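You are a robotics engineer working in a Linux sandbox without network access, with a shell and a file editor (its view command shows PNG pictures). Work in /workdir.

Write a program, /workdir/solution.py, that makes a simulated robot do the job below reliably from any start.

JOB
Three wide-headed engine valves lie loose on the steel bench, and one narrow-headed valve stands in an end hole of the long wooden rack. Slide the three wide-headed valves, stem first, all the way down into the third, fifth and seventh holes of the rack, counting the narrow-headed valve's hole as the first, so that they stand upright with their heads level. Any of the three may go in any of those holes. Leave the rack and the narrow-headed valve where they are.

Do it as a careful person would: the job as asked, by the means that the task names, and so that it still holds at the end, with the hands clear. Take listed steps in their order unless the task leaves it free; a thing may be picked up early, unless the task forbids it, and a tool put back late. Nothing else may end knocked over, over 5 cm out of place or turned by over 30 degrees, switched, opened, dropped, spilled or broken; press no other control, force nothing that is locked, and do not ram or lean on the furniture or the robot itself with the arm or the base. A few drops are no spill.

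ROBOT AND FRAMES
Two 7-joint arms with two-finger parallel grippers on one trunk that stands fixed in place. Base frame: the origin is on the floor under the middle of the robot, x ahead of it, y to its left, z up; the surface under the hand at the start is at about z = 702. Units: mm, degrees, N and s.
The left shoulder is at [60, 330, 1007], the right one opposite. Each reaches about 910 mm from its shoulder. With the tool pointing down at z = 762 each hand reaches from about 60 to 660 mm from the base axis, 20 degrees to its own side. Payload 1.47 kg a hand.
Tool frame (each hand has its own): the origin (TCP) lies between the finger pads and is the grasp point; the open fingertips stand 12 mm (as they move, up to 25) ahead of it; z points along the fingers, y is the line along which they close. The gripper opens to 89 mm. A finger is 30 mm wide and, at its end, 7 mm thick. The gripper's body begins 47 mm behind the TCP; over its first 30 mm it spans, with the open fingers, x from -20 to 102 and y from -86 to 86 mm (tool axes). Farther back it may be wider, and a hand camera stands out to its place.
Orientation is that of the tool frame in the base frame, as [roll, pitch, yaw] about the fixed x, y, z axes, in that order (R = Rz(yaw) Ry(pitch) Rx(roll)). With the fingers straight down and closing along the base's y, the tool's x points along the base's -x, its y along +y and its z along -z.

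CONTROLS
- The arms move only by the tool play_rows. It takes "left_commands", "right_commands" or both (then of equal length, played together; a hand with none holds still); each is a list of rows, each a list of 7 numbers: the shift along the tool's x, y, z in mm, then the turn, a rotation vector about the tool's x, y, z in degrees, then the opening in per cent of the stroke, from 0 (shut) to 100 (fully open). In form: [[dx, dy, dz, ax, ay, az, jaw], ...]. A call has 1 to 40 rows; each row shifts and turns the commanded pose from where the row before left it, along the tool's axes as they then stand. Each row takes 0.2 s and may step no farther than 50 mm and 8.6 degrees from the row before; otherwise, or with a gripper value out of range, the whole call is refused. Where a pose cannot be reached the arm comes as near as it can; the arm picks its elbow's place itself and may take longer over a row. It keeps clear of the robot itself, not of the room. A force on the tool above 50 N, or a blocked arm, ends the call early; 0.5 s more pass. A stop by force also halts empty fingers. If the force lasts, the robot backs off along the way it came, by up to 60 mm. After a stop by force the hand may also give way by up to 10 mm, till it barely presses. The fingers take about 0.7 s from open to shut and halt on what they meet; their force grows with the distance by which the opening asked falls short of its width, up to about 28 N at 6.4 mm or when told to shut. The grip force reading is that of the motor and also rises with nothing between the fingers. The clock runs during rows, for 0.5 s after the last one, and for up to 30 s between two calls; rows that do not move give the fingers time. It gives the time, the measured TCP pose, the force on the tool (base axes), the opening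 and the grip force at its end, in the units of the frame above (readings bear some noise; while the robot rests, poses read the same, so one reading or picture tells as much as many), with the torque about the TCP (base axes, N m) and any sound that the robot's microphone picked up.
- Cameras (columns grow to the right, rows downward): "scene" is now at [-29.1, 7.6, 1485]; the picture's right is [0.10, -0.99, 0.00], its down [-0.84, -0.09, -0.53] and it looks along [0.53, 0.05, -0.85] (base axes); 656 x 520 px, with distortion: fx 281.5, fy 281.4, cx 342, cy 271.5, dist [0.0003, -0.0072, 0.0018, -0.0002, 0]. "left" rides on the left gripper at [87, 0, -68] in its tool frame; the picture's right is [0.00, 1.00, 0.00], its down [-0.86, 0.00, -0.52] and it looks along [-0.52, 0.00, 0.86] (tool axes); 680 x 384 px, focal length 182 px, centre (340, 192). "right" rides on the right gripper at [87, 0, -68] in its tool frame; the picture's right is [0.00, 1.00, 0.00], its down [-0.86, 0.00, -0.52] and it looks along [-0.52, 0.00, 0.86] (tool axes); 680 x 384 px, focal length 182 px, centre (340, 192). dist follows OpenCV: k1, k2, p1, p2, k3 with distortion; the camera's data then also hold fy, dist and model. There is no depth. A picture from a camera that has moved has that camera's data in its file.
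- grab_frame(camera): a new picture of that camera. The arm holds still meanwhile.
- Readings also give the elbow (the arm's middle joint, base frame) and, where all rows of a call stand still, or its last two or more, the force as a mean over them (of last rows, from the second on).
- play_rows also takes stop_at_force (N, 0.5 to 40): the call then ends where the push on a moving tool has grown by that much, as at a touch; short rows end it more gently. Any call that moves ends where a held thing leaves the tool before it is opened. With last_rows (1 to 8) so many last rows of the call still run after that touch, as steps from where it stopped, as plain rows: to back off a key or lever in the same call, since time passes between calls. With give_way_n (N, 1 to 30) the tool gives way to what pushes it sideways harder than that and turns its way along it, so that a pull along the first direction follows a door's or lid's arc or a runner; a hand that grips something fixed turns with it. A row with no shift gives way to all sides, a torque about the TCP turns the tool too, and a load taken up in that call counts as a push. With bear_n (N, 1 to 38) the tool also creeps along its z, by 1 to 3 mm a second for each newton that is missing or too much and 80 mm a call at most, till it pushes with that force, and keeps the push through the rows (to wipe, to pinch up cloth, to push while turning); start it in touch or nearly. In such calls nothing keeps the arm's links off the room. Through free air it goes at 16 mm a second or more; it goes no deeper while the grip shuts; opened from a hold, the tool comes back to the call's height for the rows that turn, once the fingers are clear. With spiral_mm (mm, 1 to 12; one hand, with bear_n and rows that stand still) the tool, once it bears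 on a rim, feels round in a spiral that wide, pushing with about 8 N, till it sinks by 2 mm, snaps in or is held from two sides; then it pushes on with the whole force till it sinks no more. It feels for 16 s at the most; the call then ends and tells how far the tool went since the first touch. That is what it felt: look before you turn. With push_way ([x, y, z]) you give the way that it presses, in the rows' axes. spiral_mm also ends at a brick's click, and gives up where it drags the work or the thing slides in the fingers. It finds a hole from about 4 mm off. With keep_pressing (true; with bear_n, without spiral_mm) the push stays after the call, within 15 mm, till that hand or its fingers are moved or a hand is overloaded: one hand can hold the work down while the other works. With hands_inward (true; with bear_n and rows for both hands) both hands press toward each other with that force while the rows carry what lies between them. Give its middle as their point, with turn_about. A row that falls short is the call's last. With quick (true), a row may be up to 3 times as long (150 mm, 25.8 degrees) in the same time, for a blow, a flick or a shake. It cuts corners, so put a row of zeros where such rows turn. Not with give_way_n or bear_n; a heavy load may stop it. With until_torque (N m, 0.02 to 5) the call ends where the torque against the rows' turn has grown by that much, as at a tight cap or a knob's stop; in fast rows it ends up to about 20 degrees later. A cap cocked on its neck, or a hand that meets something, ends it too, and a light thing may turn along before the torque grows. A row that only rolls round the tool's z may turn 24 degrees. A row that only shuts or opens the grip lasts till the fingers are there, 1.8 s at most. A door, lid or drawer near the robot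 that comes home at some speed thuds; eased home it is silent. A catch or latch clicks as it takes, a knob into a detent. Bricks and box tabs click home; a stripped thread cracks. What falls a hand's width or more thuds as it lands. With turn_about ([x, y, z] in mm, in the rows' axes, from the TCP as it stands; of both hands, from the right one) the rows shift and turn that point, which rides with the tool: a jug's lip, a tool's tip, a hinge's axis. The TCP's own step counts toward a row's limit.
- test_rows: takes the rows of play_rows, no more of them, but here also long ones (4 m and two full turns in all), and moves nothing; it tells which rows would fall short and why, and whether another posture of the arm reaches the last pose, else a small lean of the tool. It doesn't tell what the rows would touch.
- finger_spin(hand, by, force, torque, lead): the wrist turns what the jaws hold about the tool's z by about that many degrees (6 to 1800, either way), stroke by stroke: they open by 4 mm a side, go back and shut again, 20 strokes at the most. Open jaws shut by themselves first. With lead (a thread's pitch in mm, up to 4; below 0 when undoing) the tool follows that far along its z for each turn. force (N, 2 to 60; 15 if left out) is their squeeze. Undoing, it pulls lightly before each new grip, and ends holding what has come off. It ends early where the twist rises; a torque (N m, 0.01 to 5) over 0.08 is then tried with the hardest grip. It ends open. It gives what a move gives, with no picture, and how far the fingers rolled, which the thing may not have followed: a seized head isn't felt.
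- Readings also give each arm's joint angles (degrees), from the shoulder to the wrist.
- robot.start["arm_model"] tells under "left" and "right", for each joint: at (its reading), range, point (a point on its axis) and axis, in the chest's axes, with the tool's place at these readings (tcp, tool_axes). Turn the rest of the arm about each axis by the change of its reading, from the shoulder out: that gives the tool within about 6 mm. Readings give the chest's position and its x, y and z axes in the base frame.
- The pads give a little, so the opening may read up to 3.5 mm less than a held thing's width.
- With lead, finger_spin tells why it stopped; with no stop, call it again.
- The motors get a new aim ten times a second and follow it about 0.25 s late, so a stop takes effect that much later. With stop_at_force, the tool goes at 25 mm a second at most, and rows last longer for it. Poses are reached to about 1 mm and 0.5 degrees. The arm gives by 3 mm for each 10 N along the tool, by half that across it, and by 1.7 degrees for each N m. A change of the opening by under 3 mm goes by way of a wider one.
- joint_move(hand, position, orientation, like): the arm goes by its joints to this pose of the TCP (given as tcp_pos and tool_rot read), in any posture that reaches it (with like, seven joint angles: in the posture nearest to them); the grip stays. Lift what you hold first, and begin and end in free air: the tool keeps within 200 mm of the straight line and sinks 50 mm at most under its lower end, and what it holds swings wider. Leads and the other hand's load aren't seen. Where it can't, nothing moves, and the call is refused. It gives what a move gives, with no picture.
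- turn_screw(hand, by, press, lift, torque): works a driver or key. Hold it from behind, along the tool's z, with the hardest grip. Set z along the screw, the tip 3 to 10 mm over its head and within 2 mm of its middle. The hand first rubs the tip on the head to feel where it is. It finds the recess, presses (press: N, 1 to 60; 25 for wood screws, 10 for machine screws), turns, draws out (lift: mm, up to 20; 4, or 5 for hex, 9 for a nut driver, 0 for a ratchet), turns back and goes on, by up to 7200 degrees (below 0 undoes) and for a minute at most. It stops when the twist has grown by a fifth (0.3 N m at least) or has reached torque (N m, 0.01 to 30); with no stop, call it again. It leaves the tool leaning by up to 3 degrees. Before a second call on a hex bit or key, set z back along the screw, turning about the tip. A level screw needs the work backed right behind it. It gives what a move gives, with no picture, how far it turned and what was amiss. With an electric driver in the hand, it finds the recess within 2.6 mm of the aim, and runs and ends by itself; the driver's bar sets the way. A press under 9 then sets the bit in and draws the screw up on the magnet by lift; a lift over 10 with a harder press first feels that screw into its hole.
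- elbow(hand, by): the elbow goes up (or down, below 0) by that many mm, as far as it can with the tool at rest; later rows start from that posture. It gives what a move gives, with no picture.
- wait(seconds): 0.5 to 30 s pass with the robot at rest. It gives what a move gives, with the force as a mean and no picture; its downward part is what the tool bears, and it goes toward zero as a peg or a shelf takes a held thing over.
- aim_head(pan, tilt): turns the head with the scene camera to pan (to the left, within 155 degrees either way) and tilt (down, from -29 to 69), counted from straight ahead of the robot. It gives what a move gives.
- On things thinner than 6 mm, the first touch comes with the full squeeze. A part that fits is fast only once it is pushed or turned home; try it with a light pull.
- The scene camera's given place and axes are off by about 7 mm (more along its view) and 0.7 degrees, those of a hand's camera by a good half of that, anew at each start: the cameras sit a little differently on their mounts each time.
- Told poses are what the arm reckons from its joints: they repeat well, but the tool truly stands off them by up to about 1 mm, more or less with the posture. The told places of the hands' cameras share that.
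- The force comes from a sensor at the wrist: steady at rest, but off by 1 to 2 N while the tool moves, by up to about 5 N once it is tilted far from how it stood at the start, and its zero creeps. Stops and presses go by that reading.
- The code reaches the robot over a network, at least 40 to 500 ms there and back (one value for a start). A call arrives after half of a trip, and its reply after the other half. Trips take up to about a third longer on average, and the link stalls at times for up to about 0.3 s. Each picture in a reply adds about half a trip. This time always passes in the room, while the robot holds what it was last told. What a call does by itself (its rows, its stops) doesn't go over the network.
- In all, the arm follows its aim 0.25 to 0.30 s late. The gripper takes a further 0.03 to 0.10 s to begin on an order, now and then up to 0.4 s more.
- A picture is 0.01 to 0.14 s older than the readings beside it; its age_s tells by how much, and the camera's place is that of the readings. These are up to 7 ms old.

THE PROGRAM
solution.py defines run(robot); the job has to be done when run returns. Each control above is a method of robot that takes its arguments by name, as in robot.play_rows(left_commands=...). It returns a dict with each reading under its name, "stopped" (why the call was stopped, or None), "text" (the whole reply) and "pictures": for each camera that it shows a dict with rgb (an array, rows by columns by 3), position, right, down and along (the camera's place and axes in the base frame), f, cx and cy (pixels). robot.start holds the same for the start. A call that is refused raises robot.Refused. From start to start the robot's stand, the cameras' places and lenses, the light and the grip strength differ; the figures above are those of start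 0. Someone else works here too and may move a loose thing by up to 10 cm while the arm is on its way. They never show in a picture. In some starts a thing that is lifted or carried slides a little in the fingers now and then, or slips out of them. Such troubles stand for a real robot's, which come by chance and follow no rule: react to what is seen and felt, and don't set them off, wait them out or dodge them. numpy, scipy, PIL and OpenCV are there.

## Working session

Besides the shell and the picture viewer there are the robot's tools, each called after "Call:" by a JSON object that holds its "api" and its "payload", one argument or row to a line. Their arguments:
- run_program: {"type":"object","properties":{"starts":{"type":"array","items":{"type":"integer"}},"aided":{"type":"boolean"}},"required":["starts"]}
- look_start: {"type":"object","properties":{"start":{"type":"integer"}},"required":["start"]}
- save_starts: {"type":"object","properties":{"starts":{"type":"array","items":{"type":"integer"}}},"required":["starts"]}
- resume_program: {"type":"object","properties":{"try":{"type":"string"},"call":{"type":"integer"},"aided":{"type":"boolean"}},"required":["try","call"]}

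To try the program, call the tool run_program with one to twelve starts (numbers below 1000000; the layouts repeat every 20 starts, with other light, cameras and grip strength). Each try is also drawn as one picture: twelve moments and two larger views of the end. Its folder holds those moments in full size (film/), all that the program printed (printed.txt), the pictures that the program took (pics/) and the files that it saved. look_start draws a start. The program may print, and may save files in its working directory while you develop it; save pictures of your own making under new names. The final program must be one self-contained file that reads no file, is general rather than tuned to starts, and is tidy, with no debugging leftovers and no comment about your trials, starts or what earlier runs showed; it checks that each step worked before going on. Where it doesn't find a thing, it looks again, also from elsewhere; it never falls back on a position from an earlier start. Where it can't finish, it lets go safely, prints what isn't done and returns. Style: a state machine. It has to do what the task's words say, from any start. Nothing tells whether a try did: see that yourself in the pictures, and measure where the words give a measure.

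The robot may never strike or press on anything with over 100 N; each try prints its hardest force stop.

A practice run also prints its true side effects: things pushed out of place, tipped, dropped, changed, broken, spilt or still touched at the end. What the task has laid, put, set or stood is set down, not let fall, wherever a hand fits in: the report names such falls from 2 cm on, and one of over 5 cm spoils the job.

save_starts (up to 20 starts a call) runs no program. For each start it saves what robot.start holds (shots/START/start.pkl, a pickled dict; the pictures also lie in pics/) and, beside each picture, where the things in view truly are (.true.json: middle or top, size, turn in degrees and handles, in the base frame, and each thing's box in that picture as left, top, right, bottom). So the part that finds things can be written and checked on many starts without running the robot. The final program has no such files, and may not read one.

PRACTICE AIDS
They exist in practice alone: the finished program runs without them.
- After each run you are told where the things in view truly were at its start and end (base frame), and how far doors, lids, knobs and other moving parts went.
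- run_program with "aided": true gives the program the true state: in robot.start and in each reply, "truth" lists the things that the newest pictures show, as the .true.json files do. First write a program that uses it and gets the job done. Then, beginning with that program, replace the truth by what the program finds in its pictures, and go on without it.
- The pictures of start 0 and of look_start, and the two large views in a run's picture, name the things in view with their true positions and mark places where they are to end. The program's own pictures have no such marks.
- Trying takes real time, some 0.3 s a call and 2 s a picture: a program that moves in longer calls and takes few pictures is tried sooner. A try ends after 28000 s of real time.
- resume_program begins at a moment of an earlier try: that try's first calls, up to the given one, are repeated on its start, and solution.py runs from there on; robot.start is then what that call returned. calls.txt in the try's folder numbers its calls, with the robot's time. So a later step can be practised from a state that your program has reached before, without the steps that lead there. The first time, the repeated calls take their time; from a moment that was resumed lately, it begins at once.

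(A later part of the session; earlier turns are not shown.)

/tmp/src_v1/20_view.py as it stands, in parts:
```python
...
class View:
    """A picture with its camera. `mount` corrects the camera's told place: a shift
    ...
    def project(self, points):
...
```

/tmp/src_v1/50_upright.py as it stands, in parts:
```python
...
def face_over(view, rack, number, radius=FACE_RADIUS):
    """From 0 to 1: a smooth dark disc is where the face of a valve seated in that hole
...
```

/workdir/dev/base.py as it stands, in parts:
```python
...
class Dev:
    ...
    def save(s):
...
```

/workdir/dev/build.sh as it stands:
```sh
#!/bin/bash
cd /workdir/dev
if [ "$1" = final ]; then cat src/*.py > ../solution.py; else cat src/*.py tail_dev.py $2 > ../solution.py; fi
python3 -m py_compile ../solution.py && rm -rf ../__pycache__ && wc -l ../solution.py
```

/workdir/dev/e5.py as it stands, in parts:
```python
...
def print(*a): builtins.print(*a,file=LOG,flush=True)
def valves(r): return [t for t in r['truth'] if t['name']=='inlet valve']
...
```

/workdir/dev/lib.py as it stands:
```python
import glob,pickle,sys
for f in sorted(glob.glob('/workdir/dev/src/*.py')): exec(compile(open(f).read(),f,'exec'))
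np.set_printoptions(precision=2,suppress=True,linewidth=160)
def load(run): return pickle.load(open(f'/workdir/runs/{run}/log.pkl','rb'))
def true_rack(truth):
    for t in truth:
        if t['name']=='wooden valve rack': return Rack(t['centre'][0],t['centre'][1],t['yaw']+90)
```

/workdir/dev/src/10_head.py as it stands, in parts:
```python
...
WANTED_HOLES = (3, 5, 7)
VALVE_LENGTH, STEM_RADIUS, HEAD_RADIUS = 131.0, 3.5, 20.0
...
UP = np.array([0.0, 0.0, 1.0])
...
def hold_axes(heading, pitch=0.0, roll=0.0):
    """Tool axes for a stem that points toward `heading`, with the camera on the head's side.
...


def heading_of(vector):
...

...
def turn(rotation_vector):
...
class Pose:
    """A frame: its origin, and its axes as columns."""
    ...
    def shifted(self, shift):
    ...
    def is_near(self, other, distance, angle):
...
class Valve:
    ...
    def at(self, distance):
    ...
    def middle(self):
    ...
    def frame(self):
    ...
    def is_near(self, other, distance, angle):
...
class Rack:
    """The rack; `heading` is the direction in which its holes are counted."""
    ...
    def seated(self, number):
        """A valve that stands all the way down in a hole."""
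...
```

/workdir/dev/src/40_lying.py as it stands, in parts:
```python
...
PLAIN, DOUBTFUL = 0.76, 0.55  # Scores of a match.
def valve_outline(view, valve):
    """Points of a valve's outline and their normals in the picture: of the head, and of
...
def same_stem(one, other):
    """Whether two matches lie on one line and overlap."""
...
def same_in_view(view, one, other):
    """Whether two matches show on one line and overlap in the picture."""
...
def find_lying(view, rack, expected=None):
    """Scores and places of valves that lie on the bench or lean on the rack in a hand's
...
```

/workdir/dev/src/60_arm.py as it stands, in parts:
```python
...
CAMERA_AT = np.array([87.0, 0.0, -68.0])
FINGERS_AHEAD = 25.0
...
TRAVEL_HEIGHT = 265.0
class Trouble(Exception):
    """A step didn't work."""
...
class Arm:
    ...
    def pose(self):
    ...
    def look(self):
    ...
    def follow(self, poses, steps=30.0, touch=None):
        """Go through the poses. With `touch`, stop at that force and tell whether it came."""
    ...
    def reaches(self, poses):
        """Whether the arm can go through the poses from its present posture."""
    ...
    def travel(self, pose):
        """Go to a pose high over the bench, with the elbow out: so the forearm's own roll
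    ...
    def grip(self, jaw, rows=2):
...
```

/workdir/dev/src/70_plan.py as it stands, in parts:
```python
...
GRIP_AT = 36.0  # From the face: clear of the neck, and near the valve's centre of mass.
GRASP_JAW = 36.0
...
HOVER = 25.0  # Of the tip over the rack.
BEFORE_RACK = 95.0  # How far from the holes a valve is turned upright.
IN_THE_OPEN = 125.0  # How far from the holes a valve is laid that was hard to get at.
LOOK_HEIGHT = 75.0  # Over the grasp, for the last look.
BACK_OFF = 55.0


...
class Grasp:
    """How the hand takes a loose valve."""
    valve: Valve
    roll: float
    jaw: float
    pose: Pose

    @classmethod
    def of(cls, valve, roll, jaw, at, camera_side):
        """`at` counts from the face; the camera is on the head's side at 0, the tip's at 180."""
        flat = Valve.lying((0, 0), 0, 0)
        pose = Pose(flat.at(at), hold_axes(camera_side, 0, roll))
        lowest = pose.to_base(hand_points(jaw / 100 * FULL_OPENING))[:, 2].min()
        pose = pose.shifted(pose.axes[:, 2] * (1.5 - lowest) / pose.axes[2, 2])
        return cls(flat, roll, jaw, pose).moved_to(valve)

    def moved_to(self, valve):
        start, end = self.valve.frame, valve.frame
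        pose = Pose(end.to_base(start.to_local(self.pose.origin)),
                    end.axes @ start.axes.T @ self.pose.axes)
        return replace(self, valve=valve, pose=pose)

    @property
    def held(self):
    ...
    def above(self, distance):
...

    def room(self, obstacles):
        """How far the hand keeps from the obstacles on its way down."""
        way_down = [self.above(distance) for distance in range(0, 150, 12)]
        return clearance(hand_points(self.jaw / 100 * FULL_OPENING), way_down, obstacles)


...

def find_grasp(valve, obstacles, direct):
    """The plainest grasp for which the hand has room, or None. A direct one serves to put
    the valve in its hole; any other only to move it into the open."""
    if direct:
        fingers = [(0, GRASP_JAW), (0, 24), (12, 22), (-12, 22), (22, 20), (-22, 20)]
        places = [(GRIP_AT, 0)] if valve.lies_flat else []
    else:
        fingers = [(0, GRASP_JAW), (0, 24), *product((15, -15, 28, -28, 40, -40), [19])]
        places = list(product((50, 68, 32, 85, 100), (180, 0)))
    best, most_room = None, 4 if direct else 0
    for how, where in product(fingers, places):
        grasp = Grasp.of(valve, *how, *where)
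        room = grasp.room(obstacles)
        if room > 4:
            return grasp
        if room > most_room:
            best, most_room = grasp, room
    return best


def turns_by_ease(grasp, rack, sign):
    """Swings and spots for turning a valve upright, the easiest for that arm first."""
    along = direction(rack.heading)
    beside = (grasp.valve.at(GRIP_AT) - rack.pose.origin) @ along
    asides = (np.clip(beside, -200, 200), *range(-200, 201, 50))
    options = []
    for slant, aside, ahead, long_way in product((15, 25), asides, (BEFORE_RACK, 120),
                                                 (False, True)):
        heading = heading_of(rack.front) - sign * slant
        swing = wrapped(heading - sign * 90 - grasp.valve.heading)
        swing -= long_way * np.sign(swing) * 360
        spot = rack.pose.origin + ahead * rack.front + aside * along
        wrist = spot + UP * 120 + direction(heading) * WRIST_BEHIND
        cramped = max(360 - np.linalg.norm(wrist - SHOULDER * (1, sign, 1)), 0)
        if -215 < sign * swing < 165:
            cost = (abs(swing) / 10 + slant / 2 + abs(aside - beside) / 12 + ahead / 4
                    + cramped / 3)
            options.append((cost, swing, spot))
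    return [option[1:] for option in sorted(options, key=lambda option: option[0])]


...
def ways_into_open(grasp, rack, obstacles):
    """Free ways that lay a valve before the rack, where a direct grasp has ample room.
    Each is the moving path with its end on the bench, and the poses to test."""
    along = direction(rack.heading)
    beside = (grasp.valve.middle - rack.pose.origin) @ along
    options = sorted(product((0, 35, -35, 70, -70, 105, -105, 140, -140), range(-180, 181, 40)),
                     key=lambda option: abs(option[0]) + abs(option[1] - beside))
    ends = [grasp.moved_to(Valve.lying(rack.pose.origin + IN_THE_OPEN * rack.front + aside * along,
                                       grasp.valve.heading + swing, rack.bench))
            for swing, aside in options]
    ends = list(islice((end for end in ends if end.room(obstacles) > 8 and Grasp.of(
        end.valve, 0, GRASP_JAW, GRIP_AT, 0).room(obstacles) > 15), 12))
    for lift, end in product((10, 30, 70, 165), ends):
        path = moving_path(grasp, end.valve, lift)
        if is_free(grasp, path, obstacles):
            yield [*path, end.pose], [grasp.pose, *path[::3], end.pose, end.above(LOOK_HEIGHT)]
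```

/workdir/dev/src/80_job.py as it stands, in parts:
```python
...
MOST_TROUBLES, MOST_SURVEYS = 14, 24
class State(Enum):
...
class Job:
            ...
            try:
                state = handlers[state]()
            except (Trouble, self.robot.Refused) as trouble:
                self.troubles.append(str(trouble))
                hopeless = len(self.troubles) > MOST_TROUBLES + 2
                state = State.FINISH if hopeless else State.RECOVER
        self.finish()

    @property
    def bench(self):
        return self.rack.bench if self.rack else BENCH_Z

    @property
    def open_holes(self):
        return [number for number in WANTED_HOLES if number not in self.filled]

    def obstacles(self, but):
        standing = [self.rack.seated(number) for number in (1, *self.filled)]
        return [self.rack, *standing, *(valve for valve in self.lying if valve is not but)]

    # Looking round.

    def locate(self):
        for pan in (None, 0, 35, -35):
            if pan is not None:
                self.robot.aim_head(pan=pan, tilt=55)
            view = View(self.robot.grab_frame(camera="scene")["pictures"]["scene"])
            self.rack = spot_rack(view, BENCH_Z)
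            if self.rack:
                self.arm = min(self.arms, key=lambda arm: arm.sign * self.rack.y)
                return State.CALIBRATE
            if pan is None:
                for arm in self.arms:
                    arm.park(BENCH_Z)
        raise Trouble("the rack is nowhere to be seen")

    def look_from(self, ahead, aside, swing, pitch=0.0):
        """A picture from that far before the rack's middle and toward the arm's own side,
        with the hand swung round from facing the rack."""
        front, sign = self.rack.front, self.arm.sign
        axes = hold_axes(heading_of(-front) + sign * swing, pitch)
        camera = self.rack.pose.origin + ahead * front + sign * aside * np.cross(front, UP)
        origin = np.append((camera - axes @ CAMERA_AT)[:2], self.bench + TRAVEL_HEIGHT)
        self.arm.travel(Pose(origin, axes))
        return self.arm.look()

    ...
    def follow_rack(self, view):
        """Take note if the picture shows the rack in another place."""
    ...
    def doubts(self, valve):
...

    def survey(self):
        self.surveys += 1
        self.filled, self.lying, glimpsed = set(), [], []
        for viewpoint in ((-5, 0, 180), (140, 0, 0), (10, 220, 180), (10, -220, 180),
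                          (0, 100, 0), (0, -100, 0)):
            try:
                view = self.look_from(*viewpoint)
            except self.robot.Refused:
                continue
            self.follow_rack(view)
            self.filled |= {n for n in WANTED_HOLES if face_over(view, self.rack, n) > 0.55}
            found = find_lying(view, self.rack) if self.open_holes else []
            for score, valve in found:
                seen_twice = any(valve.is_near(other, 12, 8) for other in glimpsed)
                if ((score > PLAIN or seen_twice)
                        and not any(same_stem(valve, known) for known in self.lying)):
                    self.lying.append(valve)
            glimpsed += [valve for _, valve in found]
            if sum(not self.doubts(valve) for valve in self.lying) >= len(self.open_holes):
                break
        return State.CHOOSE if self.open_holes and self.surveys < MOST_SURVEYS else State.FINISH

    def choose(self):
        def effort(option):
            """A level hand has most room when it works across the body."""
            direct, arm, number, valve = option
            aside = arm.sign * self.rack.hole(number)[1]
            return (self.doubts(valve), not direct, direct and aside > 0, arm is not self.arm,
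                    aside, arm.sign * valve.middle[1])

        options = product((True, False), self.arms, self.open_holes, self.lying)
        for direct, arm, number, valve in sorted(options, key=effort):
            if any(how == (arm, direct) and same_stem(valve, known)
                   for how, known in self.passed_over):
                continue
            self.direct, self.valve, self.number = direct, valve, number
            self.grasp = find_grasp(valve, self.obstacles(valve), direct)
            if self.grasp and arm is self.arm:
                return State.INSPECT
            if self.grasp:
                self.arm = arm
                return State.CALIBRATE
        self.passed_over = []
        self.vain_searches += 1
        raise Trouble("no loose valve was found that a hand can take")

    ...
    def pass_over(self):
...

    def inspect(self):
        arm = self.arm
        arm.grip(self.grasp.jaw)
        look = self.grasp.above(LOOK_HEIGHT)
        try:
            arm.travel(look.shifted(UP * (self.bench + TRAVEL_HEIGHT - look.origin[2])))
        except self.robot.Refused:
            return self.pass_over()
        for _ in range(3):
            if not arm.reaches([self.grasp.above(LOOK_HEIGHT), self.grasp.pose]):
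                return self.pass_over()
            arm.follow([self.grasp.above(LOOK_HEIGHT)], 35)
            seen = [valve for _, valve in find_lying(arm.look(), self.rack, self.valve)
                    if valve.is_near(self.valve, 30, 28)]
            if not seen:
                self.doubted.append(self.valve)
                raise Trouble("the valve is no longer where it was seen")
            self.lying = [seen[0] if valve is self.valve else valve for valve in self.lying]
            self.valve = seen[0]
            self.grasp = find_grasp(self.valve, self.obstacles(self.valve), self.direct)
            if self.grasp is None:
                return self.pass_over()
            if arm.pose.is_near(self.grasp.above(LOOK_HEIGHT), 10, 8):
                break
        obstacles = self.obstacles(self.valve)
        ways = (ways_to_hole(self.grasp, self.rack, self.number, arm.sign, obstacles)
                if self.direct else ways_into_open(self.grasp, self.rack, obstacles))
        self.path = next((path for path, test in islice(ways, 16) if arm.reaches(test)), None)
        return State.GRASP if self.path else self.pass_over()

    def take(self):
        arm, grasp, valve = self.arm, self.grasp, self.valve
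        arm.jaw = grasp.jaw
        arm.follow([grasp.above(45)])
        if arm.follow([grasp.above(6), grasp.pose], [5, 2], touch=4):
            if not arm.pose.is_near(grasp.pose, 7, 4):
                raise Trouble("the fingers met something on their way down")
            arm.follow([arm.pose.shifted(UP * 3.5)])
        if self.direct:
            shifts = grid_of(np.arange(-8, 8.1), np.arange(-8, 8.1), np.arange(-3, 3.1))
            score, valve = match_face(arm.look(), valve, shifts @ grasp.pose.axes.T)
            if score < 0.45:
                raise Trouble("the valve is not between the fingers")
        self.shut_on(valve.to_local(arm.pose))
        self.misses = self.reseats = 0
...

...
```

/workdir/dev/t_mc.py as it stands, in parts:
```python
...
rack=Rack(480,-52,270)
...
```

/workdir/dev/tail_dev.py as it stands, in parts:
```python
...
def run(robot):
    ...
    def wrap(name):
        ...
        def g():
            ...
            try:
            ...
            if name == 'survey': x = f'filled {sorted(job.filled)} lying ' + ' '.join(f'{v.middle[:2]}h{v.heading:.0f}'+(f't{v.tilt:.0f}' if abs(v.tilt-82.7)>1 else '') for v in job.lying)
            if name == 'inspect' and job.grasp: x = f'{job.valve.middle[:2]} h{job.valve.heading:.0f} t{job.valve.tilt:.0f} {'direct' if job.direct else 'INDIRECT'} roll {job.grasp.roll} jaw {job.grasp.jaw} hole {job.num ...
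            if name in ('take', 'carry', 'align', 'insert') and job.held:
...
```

```bash
cd /workdir/dev && cat > /tmp/v1.py <<'E'
exec(open('/workdir/dev/lib.py').read())
from PIL import Image, ImageDraw
run=sys.argv[1]; P=load(run); ims=[]
for i in map(int,sys.argv[2:]):
    p=P[i]; v=View(p['pic'],p['mount'] if p['mount'] is not None else np.zeros(6),p['state'][p['cam']+'_opening'])
    r=Rack(*p['rack']); f=find_lying(v,r)
    t=[t for t in (p['reply'].get('truth') or []) if t['name']=='inlet valve' and t['tilt']>10]
    print(i,p['tag'],[(round(s,2),x.middle[:2].round(1),round(x.heading),round(x.tilt)) for s,x in f],[x['centre'] for x in t])
    im=Image.fromarray(p['pic']['rgb']).crop((140,0,540,300)).resize((800,600),Image.LANCZOS); d=ImageDraw.Draw(im)
    for s,x in f[:1]:
        for pts,_ in valve_outline(v,x):
            for q in v.project(pts): a,b=(q[0]-140+.5)*2,(q[1]+.5)*2; d.ellipse((a-1,b-1,a+1,b+1),fill='red')
    d.text((5,5),str(i),fill='yellow'); ims.append(im)
W=Image.new('RGB',(1600,600*((len(ims)+1)//2)))
for k,im in enumerate(ims): W.paste(im,(k%2*800,k//2*600))
W.save('/tmp/o.png')
E
python3 /tmp/v1.py 016_start6 90 96 112 117
```

```text
90 inspect [(np.float32(0.58), array([435.5,  49.1]), -86, 83)] [[442.0, 56.0, 714.0]]
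96 inspect [] [[442.0, 56.0, 714.0]]
112 survey [(np.float32(0.74), array([442.7,  57.6]), -88, 83), (np.float32(0.66), array([504. , 164.3]), -93, 83)] [[443.0, 56.0, 714.0]]
117 inspect [(np.float32(0.56), array([437.8,  55.4]), -79, 83)] [[443.0, 56.0, 714.0]]
```

View /tmp/o.png

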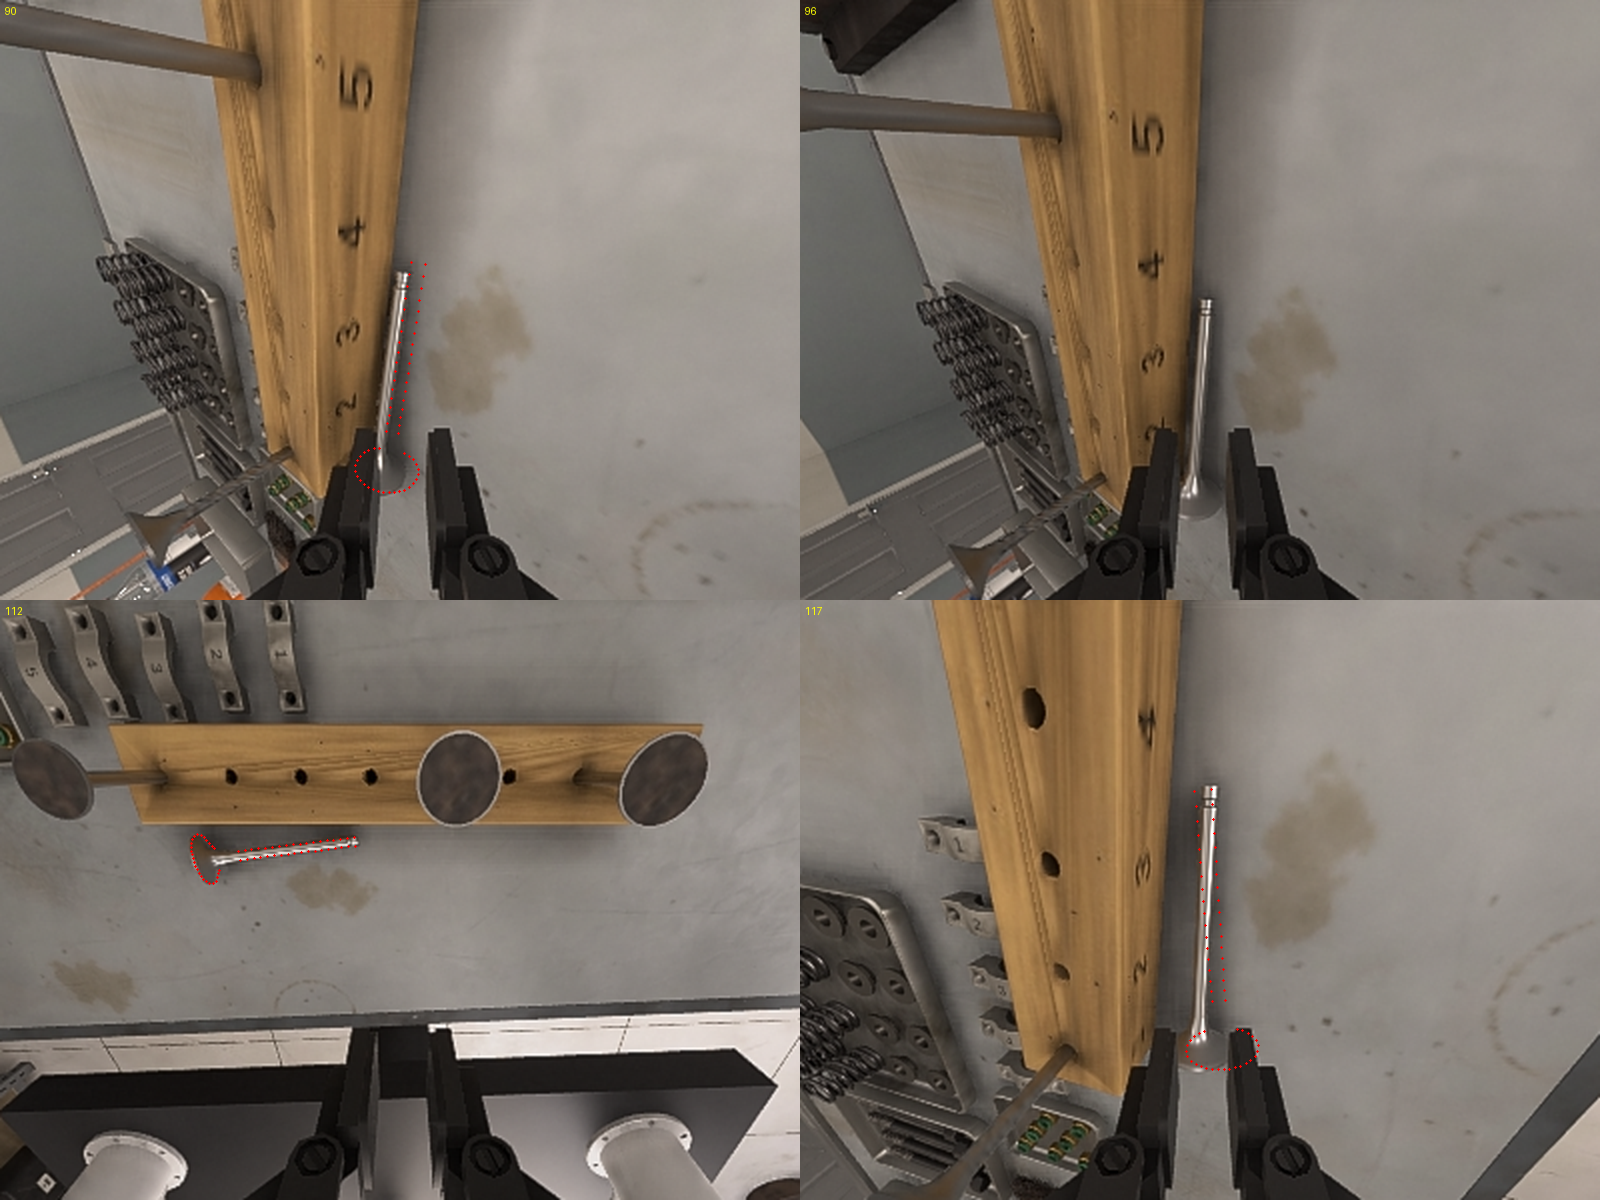

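```bash
cd /workdir/dev && cat x_map.py; grep -n "" ../runs/016_start6/calls.txt | sed -n '1,3p'; awk '$0 ~ /65[0-9]\./' ../runs/016_start6/calls.txt | head; ls ../runs/013_start3 ../runs/015_start3
```

```text
def run(robot):
    np.set_printoptions(precision=0, suppress=True, linewidth=200)
    rack = Rack(480, -52, 270)
    side = 'left'; arm = Arm(robot, side); s = 1
    Arm(robot, 'right').park(702)
    arm.grip(8)
    J = lambda: f"{np.array(arm.reading[side + '_joint angles'])} {np.array(arm.reading[side + '_elbow'])}"
    for like in ([5, 45, 65, 105, -45, 75], [-15, 70, 95, 105, -70, 90]):
        for vy in (-173, -53, -3):
            v = Valve.lying((354, vy), 2, 702); g = Grasp.of(v, 0, 36, 36, 0)
            p = g.above(240)
            arm.reading = robot.joint_move(hand=side, position=p.origin.tolist(), orientation=Rotation.from_matrix(p.axes).as_euler('xyz', degrees=True).tolist(), like=like + [-90])
            _log(like, 'valve', vy, J())
            arm.follow([g.above(75), g.above(45)], [35, 5]); _log('     down', J())
            path = [p.shifted(UP * 45) for p in raising_path(g, s * 75 - 2, np.array([385, vy, 0]), s, 702)]
            n = len(path)
            try:
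                for a, b in ((0, n - 20), (n - 20, n - 16), (n - 16, n - 12), (n - 12, n)):
                    t = arm.reading['clock']; arm.follow(path[a:b]); _log('     ', b - a, round(arm.reading['clock'] - t, 1), J())
            except Trouble as e: _log('     ', e, J())
            arm.rise(702)
1:1 0.1 s grab_frame
2:2 4.9 s joint_move
3:3 5.9 s play_rows
318 650.2 s play_rows
319 654.2 s play_rows
320 656.3 s play_rows
321 659.6 s joint_move
../runs/013_start3:
calls.txt
film
film.png
log.txt
pics
printed.txt
solution.py

../runs/015_start3:
calls.txt
film
film.png
log.txt
pics
printed.txt
solution.py
```

```bash
cd /workdir/dev && sed -e 's/crop((140,0,540,300)).resize((800,600),Image.LANCZOS)/resize((800,452),Image.LANCZOS)/; s/a,b=(q\[0\]-140+.5)\*2,(q\[1\]+.5)\*2/a,b=(q[0]+.5)*800\/680,(q[1]+.5)*800\/680/; s/for s,x in f\[:1\]/for s,x in f/; s/600\*/452*/; s/k\/\/2\*600/k\/\/2*452/' /tmp/v1.py > /tmp/v2.py; cp /tmp/v1.py v_close.py; cp /tmp/v2.py v_wide.py; python3 v_wide.py 016_start6 78 80 86 88
```

```text
78 survey [(np.float32(0.7), array([441. ,  54.8]), -86, 83), (np.float32(0.68), array([ 201.7, -642.5]), -171, 83), (np.float32(0.57), array([ 218.6, -509. ]), -99, 83)] [[442.0, 56.0, 714.0]]
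80 survey [(np.float32(0.73), array([488.9, 217.4]), -88, 83), (np.float32(0.73), array([439.4,  59.4]), -86, 83), (np.float32(0.57), array([ 659. , -576.9]), 88, 83)] [[442.0, 56.0, 714.0]]
86 survey [(np.float32(0.72), array([444. ,  57.9]), -84, 83), (np.float32(0.59), array([433.3,  54.2]), -82, 83)] [[442.0, 56.0, 714.0]]
88 survey [(np.float32(0.74), array([443.2,  55.6]), -87, 83), (np.float32(0.67), array([ 201.4, -641.7]), -171, 83), (np.float32(0.59), array([ 218. , -508.3]), -99, 83)] [[442.0, 56.0, 714.0]]
```

View /tmp/o.png

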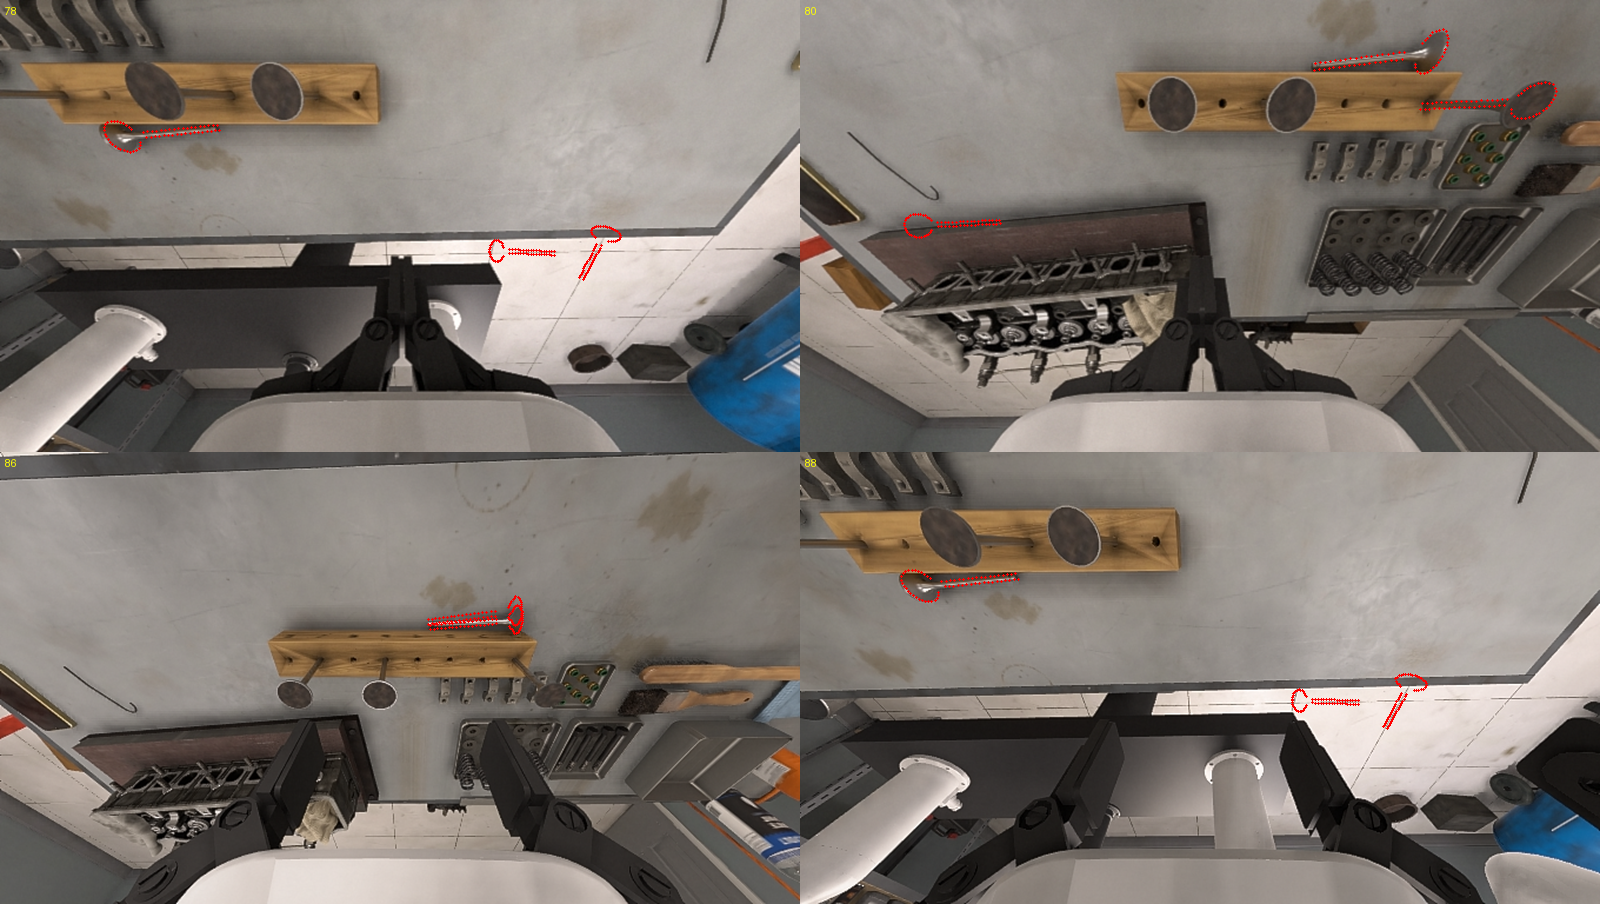

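```bash
cd /workdir/dev && rm -rf /tmp/src_v2 && cp -r src /tmp/src_v2 && python3 - <<'E'
import re
def sub(f,a,b):
    s=open('src/'+f).read(); assert s.count(a)==1,(f,a,s.count(a)); open('src/'+f,'w').write(s.replace(a,b))
sub('70_plan.py','''LOOK_HEIGHT = 75.0  # Over the grasp, for the last look.
''','''LOOK_HEIGHT = 75.0  # Over the grasp, for the last look.
OVERHEAD = 175.0  # Over the bench, where open fingers clear the standing valves.
''')
sub('70_plan.py','''    @classmethod
    def of(cls, valve, roll, jaw, at, camera_side):
        """`at` counts from the face; the camera is on the head's side at 0, the tip's at 180."""
''','''    @classmethod
    def by_stem(cls, valve, roll, jaw, at, camera_side):
        """`at` counts from the face; the camera is on the head's side at 0, the tip's at 180."""
''')
sub('70_plan.py','''    def moved_to(self, valve):
''','''    @classmethod
    def by_head(cls, valve, roll, camera_side):
        """The fingers pinch the head from its face and its back, and stay off the stem."""
        axes = valve.frame.axes @ turn([roll, 0, 0]) @ turn([0, 0, camera_side])
        origin = valve.at(4.5) - axes[:, 2] * (FINGERS_AHEAD + HEAD_RADIUS / 2 - 1)
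        return cls(valve, roll, GRASP_JAW, Pose(origin, axes))

    def moved_to(self, valve):
''')
sub('70_plan.py','''    def room(self, obstacles):
''','''    def overhead(self, bench):
        """An upright tool pose, turned like the grasp, with its camera over the valve."""
        axes = hold_axes(heading_of(-self.pose.axes[:, 0]))
        origin = self.valve.middle - axes[:, 0] * (CAMERA_AT[0] - 35)
        return Pose(np.append(origin[:2], bench + OVERHEAD), axes)

    def room(self, obstacles):
''')
s=open('src/70_plan.py').read()
a=s.index('def find_grasp('); b=s.index('def turns_by_ease')
s=s[:a]+'''def grasps_of(valve, direct):
    """Grasps, the plainest first. A direct one serves to put the valve in its hole; any
    other only to move it into the open."""
    if direct:
        fingers = [(0, GRASP_JAW), (0, 24), (12, 22), (-12, 22), (22, 20), (-22, 20)]
        places = [(GRIP_AT, 0)] if valve.lies_flat else []
    else:
        fingers = [(0, GRASP_JAW), (0, 24), *product((15, -15, 28, -28, 40, -40), [19])]
        places = list(product((50, 68, 32, 85, 100), (180, 0)))
    for how, where in product(fingers, places):
        grasp = Grasp.by_stem(valve, *how, *where)
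        if grasp.held.at(where[0])[2] < FINGERS_AHEAD - 5:
            yield grasp
    if valve.lies_flat and not direct:
        for roll, camera_side in product((0, 15, -15, 28, -28), (90, -90)):
            yield Grasp.by_head(valve, roll, camera_side)


def find_grasp(valve, obstacles, direct):
    """The first grasp with ample room for the hand, else the one with most, or None."""
    best, most_room = None, 4 if direct else 0
    for grasp in grasps_of(valve, direct):
        room = grasp.room(obstacles)
        if room > (4 if direct else 7):
            return grasp
        if room > most_room:
            best, most_room = grasp, room
    return best


'''+s[b:]
s=s.replace('Grasp.of(','Grasp.by_stem(')
open('src/70_plan.py','w').write(s)
E
cat t_mc.py; cat mk_set.py t_loose.py
```

```text
exec(open('/workdir/dev/lib.py').read())
import time,collections
from multiprocessing import Pool
rack=Rack(480,-52,270)
def one(seed):
    rng=np.random.default_rng(seed)
    filled=[(),(7,),(5,7),(3,5)][seed%4]
    obs=[rack,*[rack.seated(n) for n in (1,*filled)]]
    while True:
        v=Valve.lying((rng.uniform(300,445),rng.uniform(-250,150)),rng.uniform(-180,180),702)
        if rack.distance(v.surface()).min()>0: break
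    t=time.process_time()
    g=find_grasp(v,obs,True); num=[n for n in (3,5,7) if n not in filled][0]
    if g and any(next(ways_to_hole(g,rack,num,s,obs),None) for s in (1,-1)): return 'direct',v,g,time.process_time()-t
    g2=find_grasp(v,obs,False)
    if not g2: return 'nograsp',v,None,time.process_time()-t
    w=next(ways_into_open(g2,rack,obs),None)
    return ('moved' if w else 'noway'),v,g2,time.process_time()-t
if __name__=='__main__':
    R=Pool().map(one,range(400))
    print(collections.Counter(r[0] for r in R))
    for k in ('direct','moved','nograsp','noway'):
        ts=[r[3] for r in R if r[0]==k]
        if ts: print(k,np.mean(ts),max(ts),collections.Counter(r[2].roll for r in R if r[0]==k and r[2]))
    for r in R:
        if r[0] in('nograsp','noway'): print(r[0],r[1].middle[:2],round(r[1].heading),'face',r[1].face[:2],'tip',r[1].tip[:2])
# collects survey/inspect pictures with truth into /workdir/dev/loose.pkl
exec(open('/workdir/dev/lib.py').read())
import os
S=[]
for d in sorted(glob.glob('/workdir/runs/*_start*')):
    run=os.path.basename(d)
    if int(run[:3])<8 or int(run[:3])==9 or not os.path.exists(d+'/log.pkl'): continue
    L=load(run); seen=set()
    for i,e in enumerate(L):
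        if e['tag'] not in('survey','inspect') or 'truth' not in e['reply']: continue
        vs=[(tuple(t['centre']),t['tilt']) for t in e['reply']['truth'] if t['name']=='inlet valve' and 700<t['centre'][2]<770]
        key=(tuple(np.round(np.array(e['pic']['position'])/25)),tuple(sorted((round(c[0]/12),round(c[1]/12)) for c,_ in vs)))
        if key in seen: continue
        seen.add(key)
        S.append(dict(run=run,i=i,tag=e['tag'],pic=e['pic'],mount=e['mount'],rack=e['rack'],opening=e['state'][e['cam']+'_opening'],valves=vs))
pickle.dump(S,open('/workdir/dev/loose.pkl','wb')); print(len(S))
exec(open('/workdir/dev/lib.py').read())
import time
from multiprocessing import Pool
S=pickle.load(open('/workdir/dev/loose.pkl','rb'))
if len(sys.argv)>1: S=[s for s in S if s['run'].startswith(tuple(sys.argv[1].split(',')))]
def one(s):
    v=View(s['pic'],s['mount'],s['opening']); rack=Rack(*s['rack']); t=time.process_time()
    F=find_lying(v,rack); t=time.process_time()-t
    out=[]
    for c,tilt in s['valves']:
        c=np.array(c); px=v.project(c)
        ring=v.project(c+65*circle(np.zeros(3),UP,1,8))
        vis=v.shows(ring).mean()>0.8 and np.linalg.norm((c-v.pose.origin)[:2])<v.pose.origin[2]-702+30
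        m=[f for f in F if np.linalg.norm(f[1].middle-c)<12]
        out.append((('hit' if m[0][0]>PLAIN else 'weak') if m else 'MISS' if vis else 'hidden',c,tilt,m and (np.linalg.norm(m[0][1].middle-c),m[0][1].tilt,m[0][0])))
    for sc,f in F:
        if not any(np.linalg.norm(f.middle-np.array(c))<12 for c,_ in s['valves']): out.append(('FALSE' if sc>PLAIN else 'false',f.middle,round(f.tilt),(0,0,sc)))
    return out,t
if __name__=='__main__':
    R=Pool(2).map(one,S)
    import collections
    print(collections.Counter(o[0] for r,_ in R for o in r),'time',np.mean([t for _,t in R]))
    print('err',np.percentile([o[3][0] for r,_ in R for o in r if o[0]=='hit'],[50,90,100]))
    for s,(r,_) in zip(S,R):
        bad=[f'{o[0]} {np.round(o[1]).astype(int)} t{o[2]:.0f}'+(f' s{o[3][2]:.2f}' if o[3] else '')+(f' as t{o[3][1]:.0f} e{o[3][0]:.0f}' if o[0]=='hit' else '') for o in r if o[0] in('MISS','FALSE','weak') or o[0]=='false' and o[3][2]>0.64 or o[0]=='hit' and (o[2]<80 or o[3][1]<80)]
        if bad: print(s['run'],s['i'],s['tag'][0],np.round(s['pic']['position']).astype(int),'|',' ; '.join(bad))
```

```bash
cd /workdir/dev && cat > ed.py <<'E'
def sub(f,a,b):
    s=open('/workdir/dev/src/'+f).read(); assert s.count(a)==1,(f,a,s.count(a)); open('/workdir/dev/src/'+f,'w').write(s.replace(a,b))
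def between(f,a,b,new):
    s=open('/workdir/dev/src/'+f).read(); i=s.index(a); j=s.index(b,i); open('/workdir/dev/src/'+f,'w').write(s[:i]+new+s[j:])
E
python3 - <<'E'
exec(open('/workdir/dev/ed.py').read())
between('80_job.py','    def survey(self):','    def choose(self):','''    def see_lying(self, view, expected=None):
        """Scores and places of the loose valves in a picture."""
        return [(score, valve) for score, valve in find_lying(view, self.rack, expected)
                if not any(same_in_view(view, valve, other) for other in self.standing)]

    def survey(self):
        self.surveys += 1
        self.filled, self.lying, matches = set(), [], []
        for viewpoint in ((-5, 0, 180), (140, 0, 0), (10, 220, 180), (10, -220, 180),
                          (0, 100, 0), (0, -100, 0)):
            try:
                view = self.look_from(*viewpoint)
            except self.robot.Refused:
                continue
            self.follow_rack(view)
            self.filled |= {n for n in WANTED_HOLES if face_over(view, self.rack, n) > 0.55}
            matches += self.see_lying(view) if self.open_holes else []
            self.lying = agreed(matches)
            if sum(not self.doubts(valve) for valve in self.lying) >= len(self.open_holes):
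                break
        return State.CHOOSE if self.open_holes and self.surveys < MOST_SURVEYS else State.FINISH

''')
sub('80_job.py','''    def obstacles(self, but):
        standing = [self.rack.seated(number) for number in (1, *self.filled)]
        return [self.rack, *standing, *(valve for valve in self.lying if valve is not but)]
''','''    @property
    def standing(self):
        return [self.rack.seated(number) for number in (1, *self.filled)]

    def obstacles(self, but):
        return [self.rack, *self.standing, *(valve for valve in self.lying if valve is not but)]
''')
between('80_job.py','    def inspect(self):','        obstacles = self.obstacles(self.valve)','''    @property
    def viewpoint(self):
        """The tool pose for a close look at the chosen valve."""
        return self.grasp.above(LOOK_HEIGHT) if self.direct else self.grasp.overhead(self.bench)

    def inspect(self):
        arm = self.arm
        arm.grip(self.grasp.jaw if self.direct else 100)
        look = self.viewpoint
        try:
            arm.travel(look.shifted(UP * (self.bench + TRAVEL_HEIGHT - look.origin[2])))
        except self.robot.Refused:
            return self.pass_over()
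        for _ in range(3):
            if not arm.reaches([self.viewpoint, self.grasp.pose]):
                return self.pass_over()
            arm.follow([self.viewpoint], 35)
            seen = [valve for _, valve in self.see_lying(arm.look(), self.valve)
                    if valve.is_near(self.valve, 30, 28)]
            if not seen:
                self.doubted.append(self.valve)
                raise Trouble("the valve is no longer where it was seen")
            self.lying = [seen[0] if valve is self.valve else valve for valve in self.lying]
            self.valve = seen[0]
            self.grasp = find_grasp(self.valve, self.obstacles(self.valve), self.direct)
            if self.grasp is None:
                return self.pass_over()
            if arm.pose.is_near(self.viewpoint, 10, 8):
                break
''')
sub('80_job.py','''        arm.follow([grasp.above(45)])
        if arm.follow([grasp.above(6), grasp.pose], [5, 2], touch=4):
''','''        arm.follow([grasp.above(45)] if self.direct else [grasp.above(145), grasp.above(65)])
        if arm.follow([grasp.above(6), grasp.pose], [5, 2], touch=4):
''')
s=open('/workdir/dev/src/40_lying.py').read()
s+='''

def agreed(matches):
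    """The valves for which the matches from one or more pictures add up to plain evidence."""
    valves = []
    for _, valve in sorted(matches, key=lambda match: -match[0]):
        evidence = sum(score - DOUBTFUL for score, other in matches if valve.is_near(other, 12, 8))
        if evidence > PLAIN - DOUBTFUL and not any(same_stem(valve, known) for known in valves):
            valves.append(valve)
    return valves
'''
open('/workdir/dev/src/40_lying.py','w').write(s)
E
sed -i "s/collections.Counter(r\[2\].roll for/collections.Counter((r[2].roll, abs(r[2].held.axis[1]) > .9) for/" t_mc.py; nproc; time python3 t_mc.py; python3 mk_set.py
```

```text
2
Counter({'direct': 378, 'moved': 22})
direct 0.1751569097566137 1.9948787420000045 Counter({(0, np.False_): 309, (12, np.False_): 26, (-12, np.False_): 22, (-22, np.False_): 11, (22, np.False_): 10})
moved 0.7441262610454541 2.926810912999997 Counter({(0, np.False_): 17, (-15, np.True_): 3, (28, np.False_): 1, (28, np.True_): 1})
381
real	0m43.120s
user	1m12.640s
sys	0m10.998s
```

```bash
cd /workdir/dev && python3 - <<'E'
exec(open('/workdir/dev/ed.py').read())
sub('70_plan.py','BEFORE_RACK = 95.0  # How far from the holes a valve is turned upright.\nIN_THE_OPEN = 125.0  # How far from the holes a valve is laid that was hard to get at.\n','BEFORE_RACK = 125.0  # How far from the holes a valve is turned upright or laid down.\n')
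sub('70_plan.py','rack.pose.origin + IN_THE_OPEN * rack.front','rack.pose.origin + BEFORE_RACK * rack.front')
sub('70_plan.py','''    for slant, aside, ahead, long_way in product((15, 25), asides, (BEFORE_RACK, 120),
                                                 (False, True)):''','''    for slant, aside, nearer, long_way in product((15, 25), asides, (0, 15, 30), (False, True)):''')
sub('70_plan.py','spot = rack.pose.origin + ahead * rack.front + aside * along','spot = rack.pose.origin + (BEFORE_RACK - nearer) * rack.front + aside * along')
sub('70_plan.py','''            cost = (abs(swing) / 10 + slant / 2 + abs(aside - beside) / 12 + ahead / 4
                    + cramped / 3)
''','''            cost = (abs(swing) / 10 + slant / 2 + abs(aside - beside) / 12 + nearer / 5
                    + cramped / 3)
''')
E
sed -i "s/roll {job.grasp.roll} jaw/{'HEAD ' if abs(job.grasp.held.axis[1]) > .9 else ''}roll {job.grasp.roll} jaw/" tail_dev.py
./build.sh dev
```

```text
1583 ../solution.py
```

Call:
{"api": "resume_program", "payload": {
  "try": "016_start6",
  "call": 320,
  "aided": true
}}

```text
start 6: the program ran to its end; ended at 706 s after 61 calls; force stops 0; side effects: none; picture: runs/017_start6/film.png
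truly, at the start (base frame, mm): inlet valve middle [354.0, 67.0, 714.0], turned -64.0 degrees; rack hole 3 top [480.0, 20.0, 710.0], turned 180.0 degrees; inlet valve middle [354.0, -53.0, 714.0], turned -64.0 degrees; rack hole 5 top [480.0, -76.0, 710.0], turned 180.0 degrees; inlet valve middle [354.0, -173.0, 714.0], turned -64.0 degrees; rack hole 7 top [480.0, -172.0, 710.0], turned 180.0 degrees; exhaust valve middle [480.0, 116.0, 775.0], turned 180.0 degrees; cam bearing cap middle [567.0, 67.0, 713.0], turned 179.0 degrees; cam bearing cap middle [563.0, 109.0, 713.0], turned 179.0 degrees; cam bearing cap middle [565.0, 25.0, 713.0], turned 180.0 degrees; cam bearing cap middle [568.0, 151.0, 713.0], turned -179.0 degrees; wooden valve rack middle [480.0, -52.0, 727.0], turned 180.0 degrees; cam bearing cap middle [565.0, 193.0, 713.0], turned -178.0 degrees; spring retainer middle [670.0, 92.0, 710.0], turned 180.0 degrees; valve stem seal middle [534.0, 246.0, 712.0], turned 180.0 degrees; spring retainer middle [668.0, 137.0, 710.0], turned 180.0 degrees
truly, at the end (base frame, mm): inlet valve middle [421.0, 49.0, 714.0], turned 172.0 degrees; rack hole 3 top [486.0, 20.0, 710.0], turned 179.0 degrees; inlet valve middle [485.0, -77.0, 775.0], turned 142.0 degrees; rack hole 5 top [484.0, -76.0, 710.0], turned 179.0 degrees; inlet valve middle [482.0, -174.0, 775.0], turned 142.0 degrees; rack hole 7 top [482.0, -172.0, 710.0], turned 179.0 degrees; exhaust valve middle [489.0, 116.0, 775.0], turned 179.0 degrees; wooden valve rack middle [485.0, -52.0, 727.0], turned 179.0 degrees; wire brush middle [530.0, 475.0, 722.0], turned -90.0 degrees; cam bearing cap middle [563.0, 109.0, 713.0], turned 179.0 degrees; cam bearing cap middle [567.0, 67.0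, 713.0], turned 179.0 degrees; cam bearing cap middle [565.0, 25.0, 713.0], turned 180.0 degrees; cam bearing cap middle [568.0, 151.0, 713.0], turned -179.0 degrees; cam bearing cap middle [565.0, 193.0, 713.0], turned -178.0 degrees; valve stem seal middle [534.0, 246.0, 712.0], turned 180.0 degrees; valve stem seal middle [534.0, 294.0, 712.0], turned 180.0 degrees
truly, parts that move: fourth valve guide slides from 0 (shut) to 1 (open) mm: 0 at the start, 0 to 0 on the way, 0 at the end; fifth valve guide slides from 0 (shut) to 1 (open) mm: 0 at the start, 0 to 0 on the way, 0 at the end; third valve guide slides from 0 (shut) to 1 (open) mm: 0 at the start, 0 to 0 on the way, 0 at the end; sixth valve guide slides from 0 (shut) to 1 (open) mm: 0 at the start, 0 to 0 on the way, 0 at the end; seventh valve guide slides from 0 (shut) to 1 (open) mm: 0 at the start, 0 to 0 on the way, 0 at the end
Not done: no valve stands in hole 3, 5, 7; it found no way there; nothing moved.
```

```bash
cd /workdir && cut -c1-200 runs/017_start6/log.txt | head -50
```

```text
653 locate>CALIBRATE p0-0 cpu0 
   REFUSED joint_move it found no way there; nothing moved
658 calibrate TROUBLE it found no way there; nothing moved pics 1-0
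658 recover>CALIBRATE p1-0 cpu0 
   REFUSED joint_move it found no way there; nothing moved
662 calibrate TROUBLE it found no way there; nothing moved pics 1-0
662 recover>CALIBRATE p1-0 cpu0 
   REFUSED joint_move it found no way there; nothing moved
665 calibrate TROUBLE it found no way there; nothing moved pics 1-0
665 recover>CALIBRATE p1-0 cpu0 
   REFUSED joint_move it found no way there; nothing moved
668 calibrate TROUBLE it found no way there; nothing moved pics 1-0
668 recover>CALIBRATE p1-0 cpu0 
   REFUSED joint_move it found no way there; nothing moved
672 calibrate TROUBLE it found no way there; nothing moved pics 1-0
672 recover>CALIBRATE p1-0 cpu0 
   REFUSED joint_move it found no way there; nothing moved
675 calibrate TROUBLE it found no way there; nothing moved pics 1-0
675 recover>CALIBRATE p1-0 cpu0 
   REFUSED joint_move it found no way there; nothing moved
679 calibrate TROUBLE it found no way there; nothing moved pics 1-0
679 recover>CALIBRATE p1-0 cpu0 
   REFUSED joint_move it found no way there; nothing moved
682 calibrate TROUBLE it found no way there; nothing moved pics 1-0
682 recover>CALIBRATE p1-0 cpu0 
   REFUSED joint_move it found no way there; nothing moved
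686 calibrate TROUBLE it found no way there; nothing moved pics 1-0
686 recover>CALIBRATE p1-0 cpu0 
   REFUSED joint_move it found no way there; nothing moved
689 calibrate TROUBLE it found no way there; nothing moved pics 1-0
689 recover>CALIBRATE p1-0 cpu0 
   REFUSED joint_move it found no way there; nothing moved
692 calibrate TROUBLE it found no way there; nothing moved pics 1-0
692 recover>CALIBRATE p1-0 cpu0 
   REFUSED joint_move it found no way there; nothing moved
696 calibrate TROUBLE it found no way there; nothing moved pics 1-0
696 recover>CALIBRATE p1-0 cpu0 
   REFUSED joint_move it found no way there; nothing moved
699 calibrate TROUBLE it found no way there; nothing moved pics 1-0
699 recover>CALIBRATE p1-0 cpu0 
   REFUSED joint_move it found no way there; nothing moved
702 calibrate TROUBLE it found no way there; nothing moved pics 1-0
702 recover>CALIBRATE p1-0 cpu0 
   REFUSED joint_move it found no way there; nothing moved
706 calibrate TROUBLE it found no way there; nothing moved pics 1-0
706 recover>FINISH p1-0 cpu0 
```

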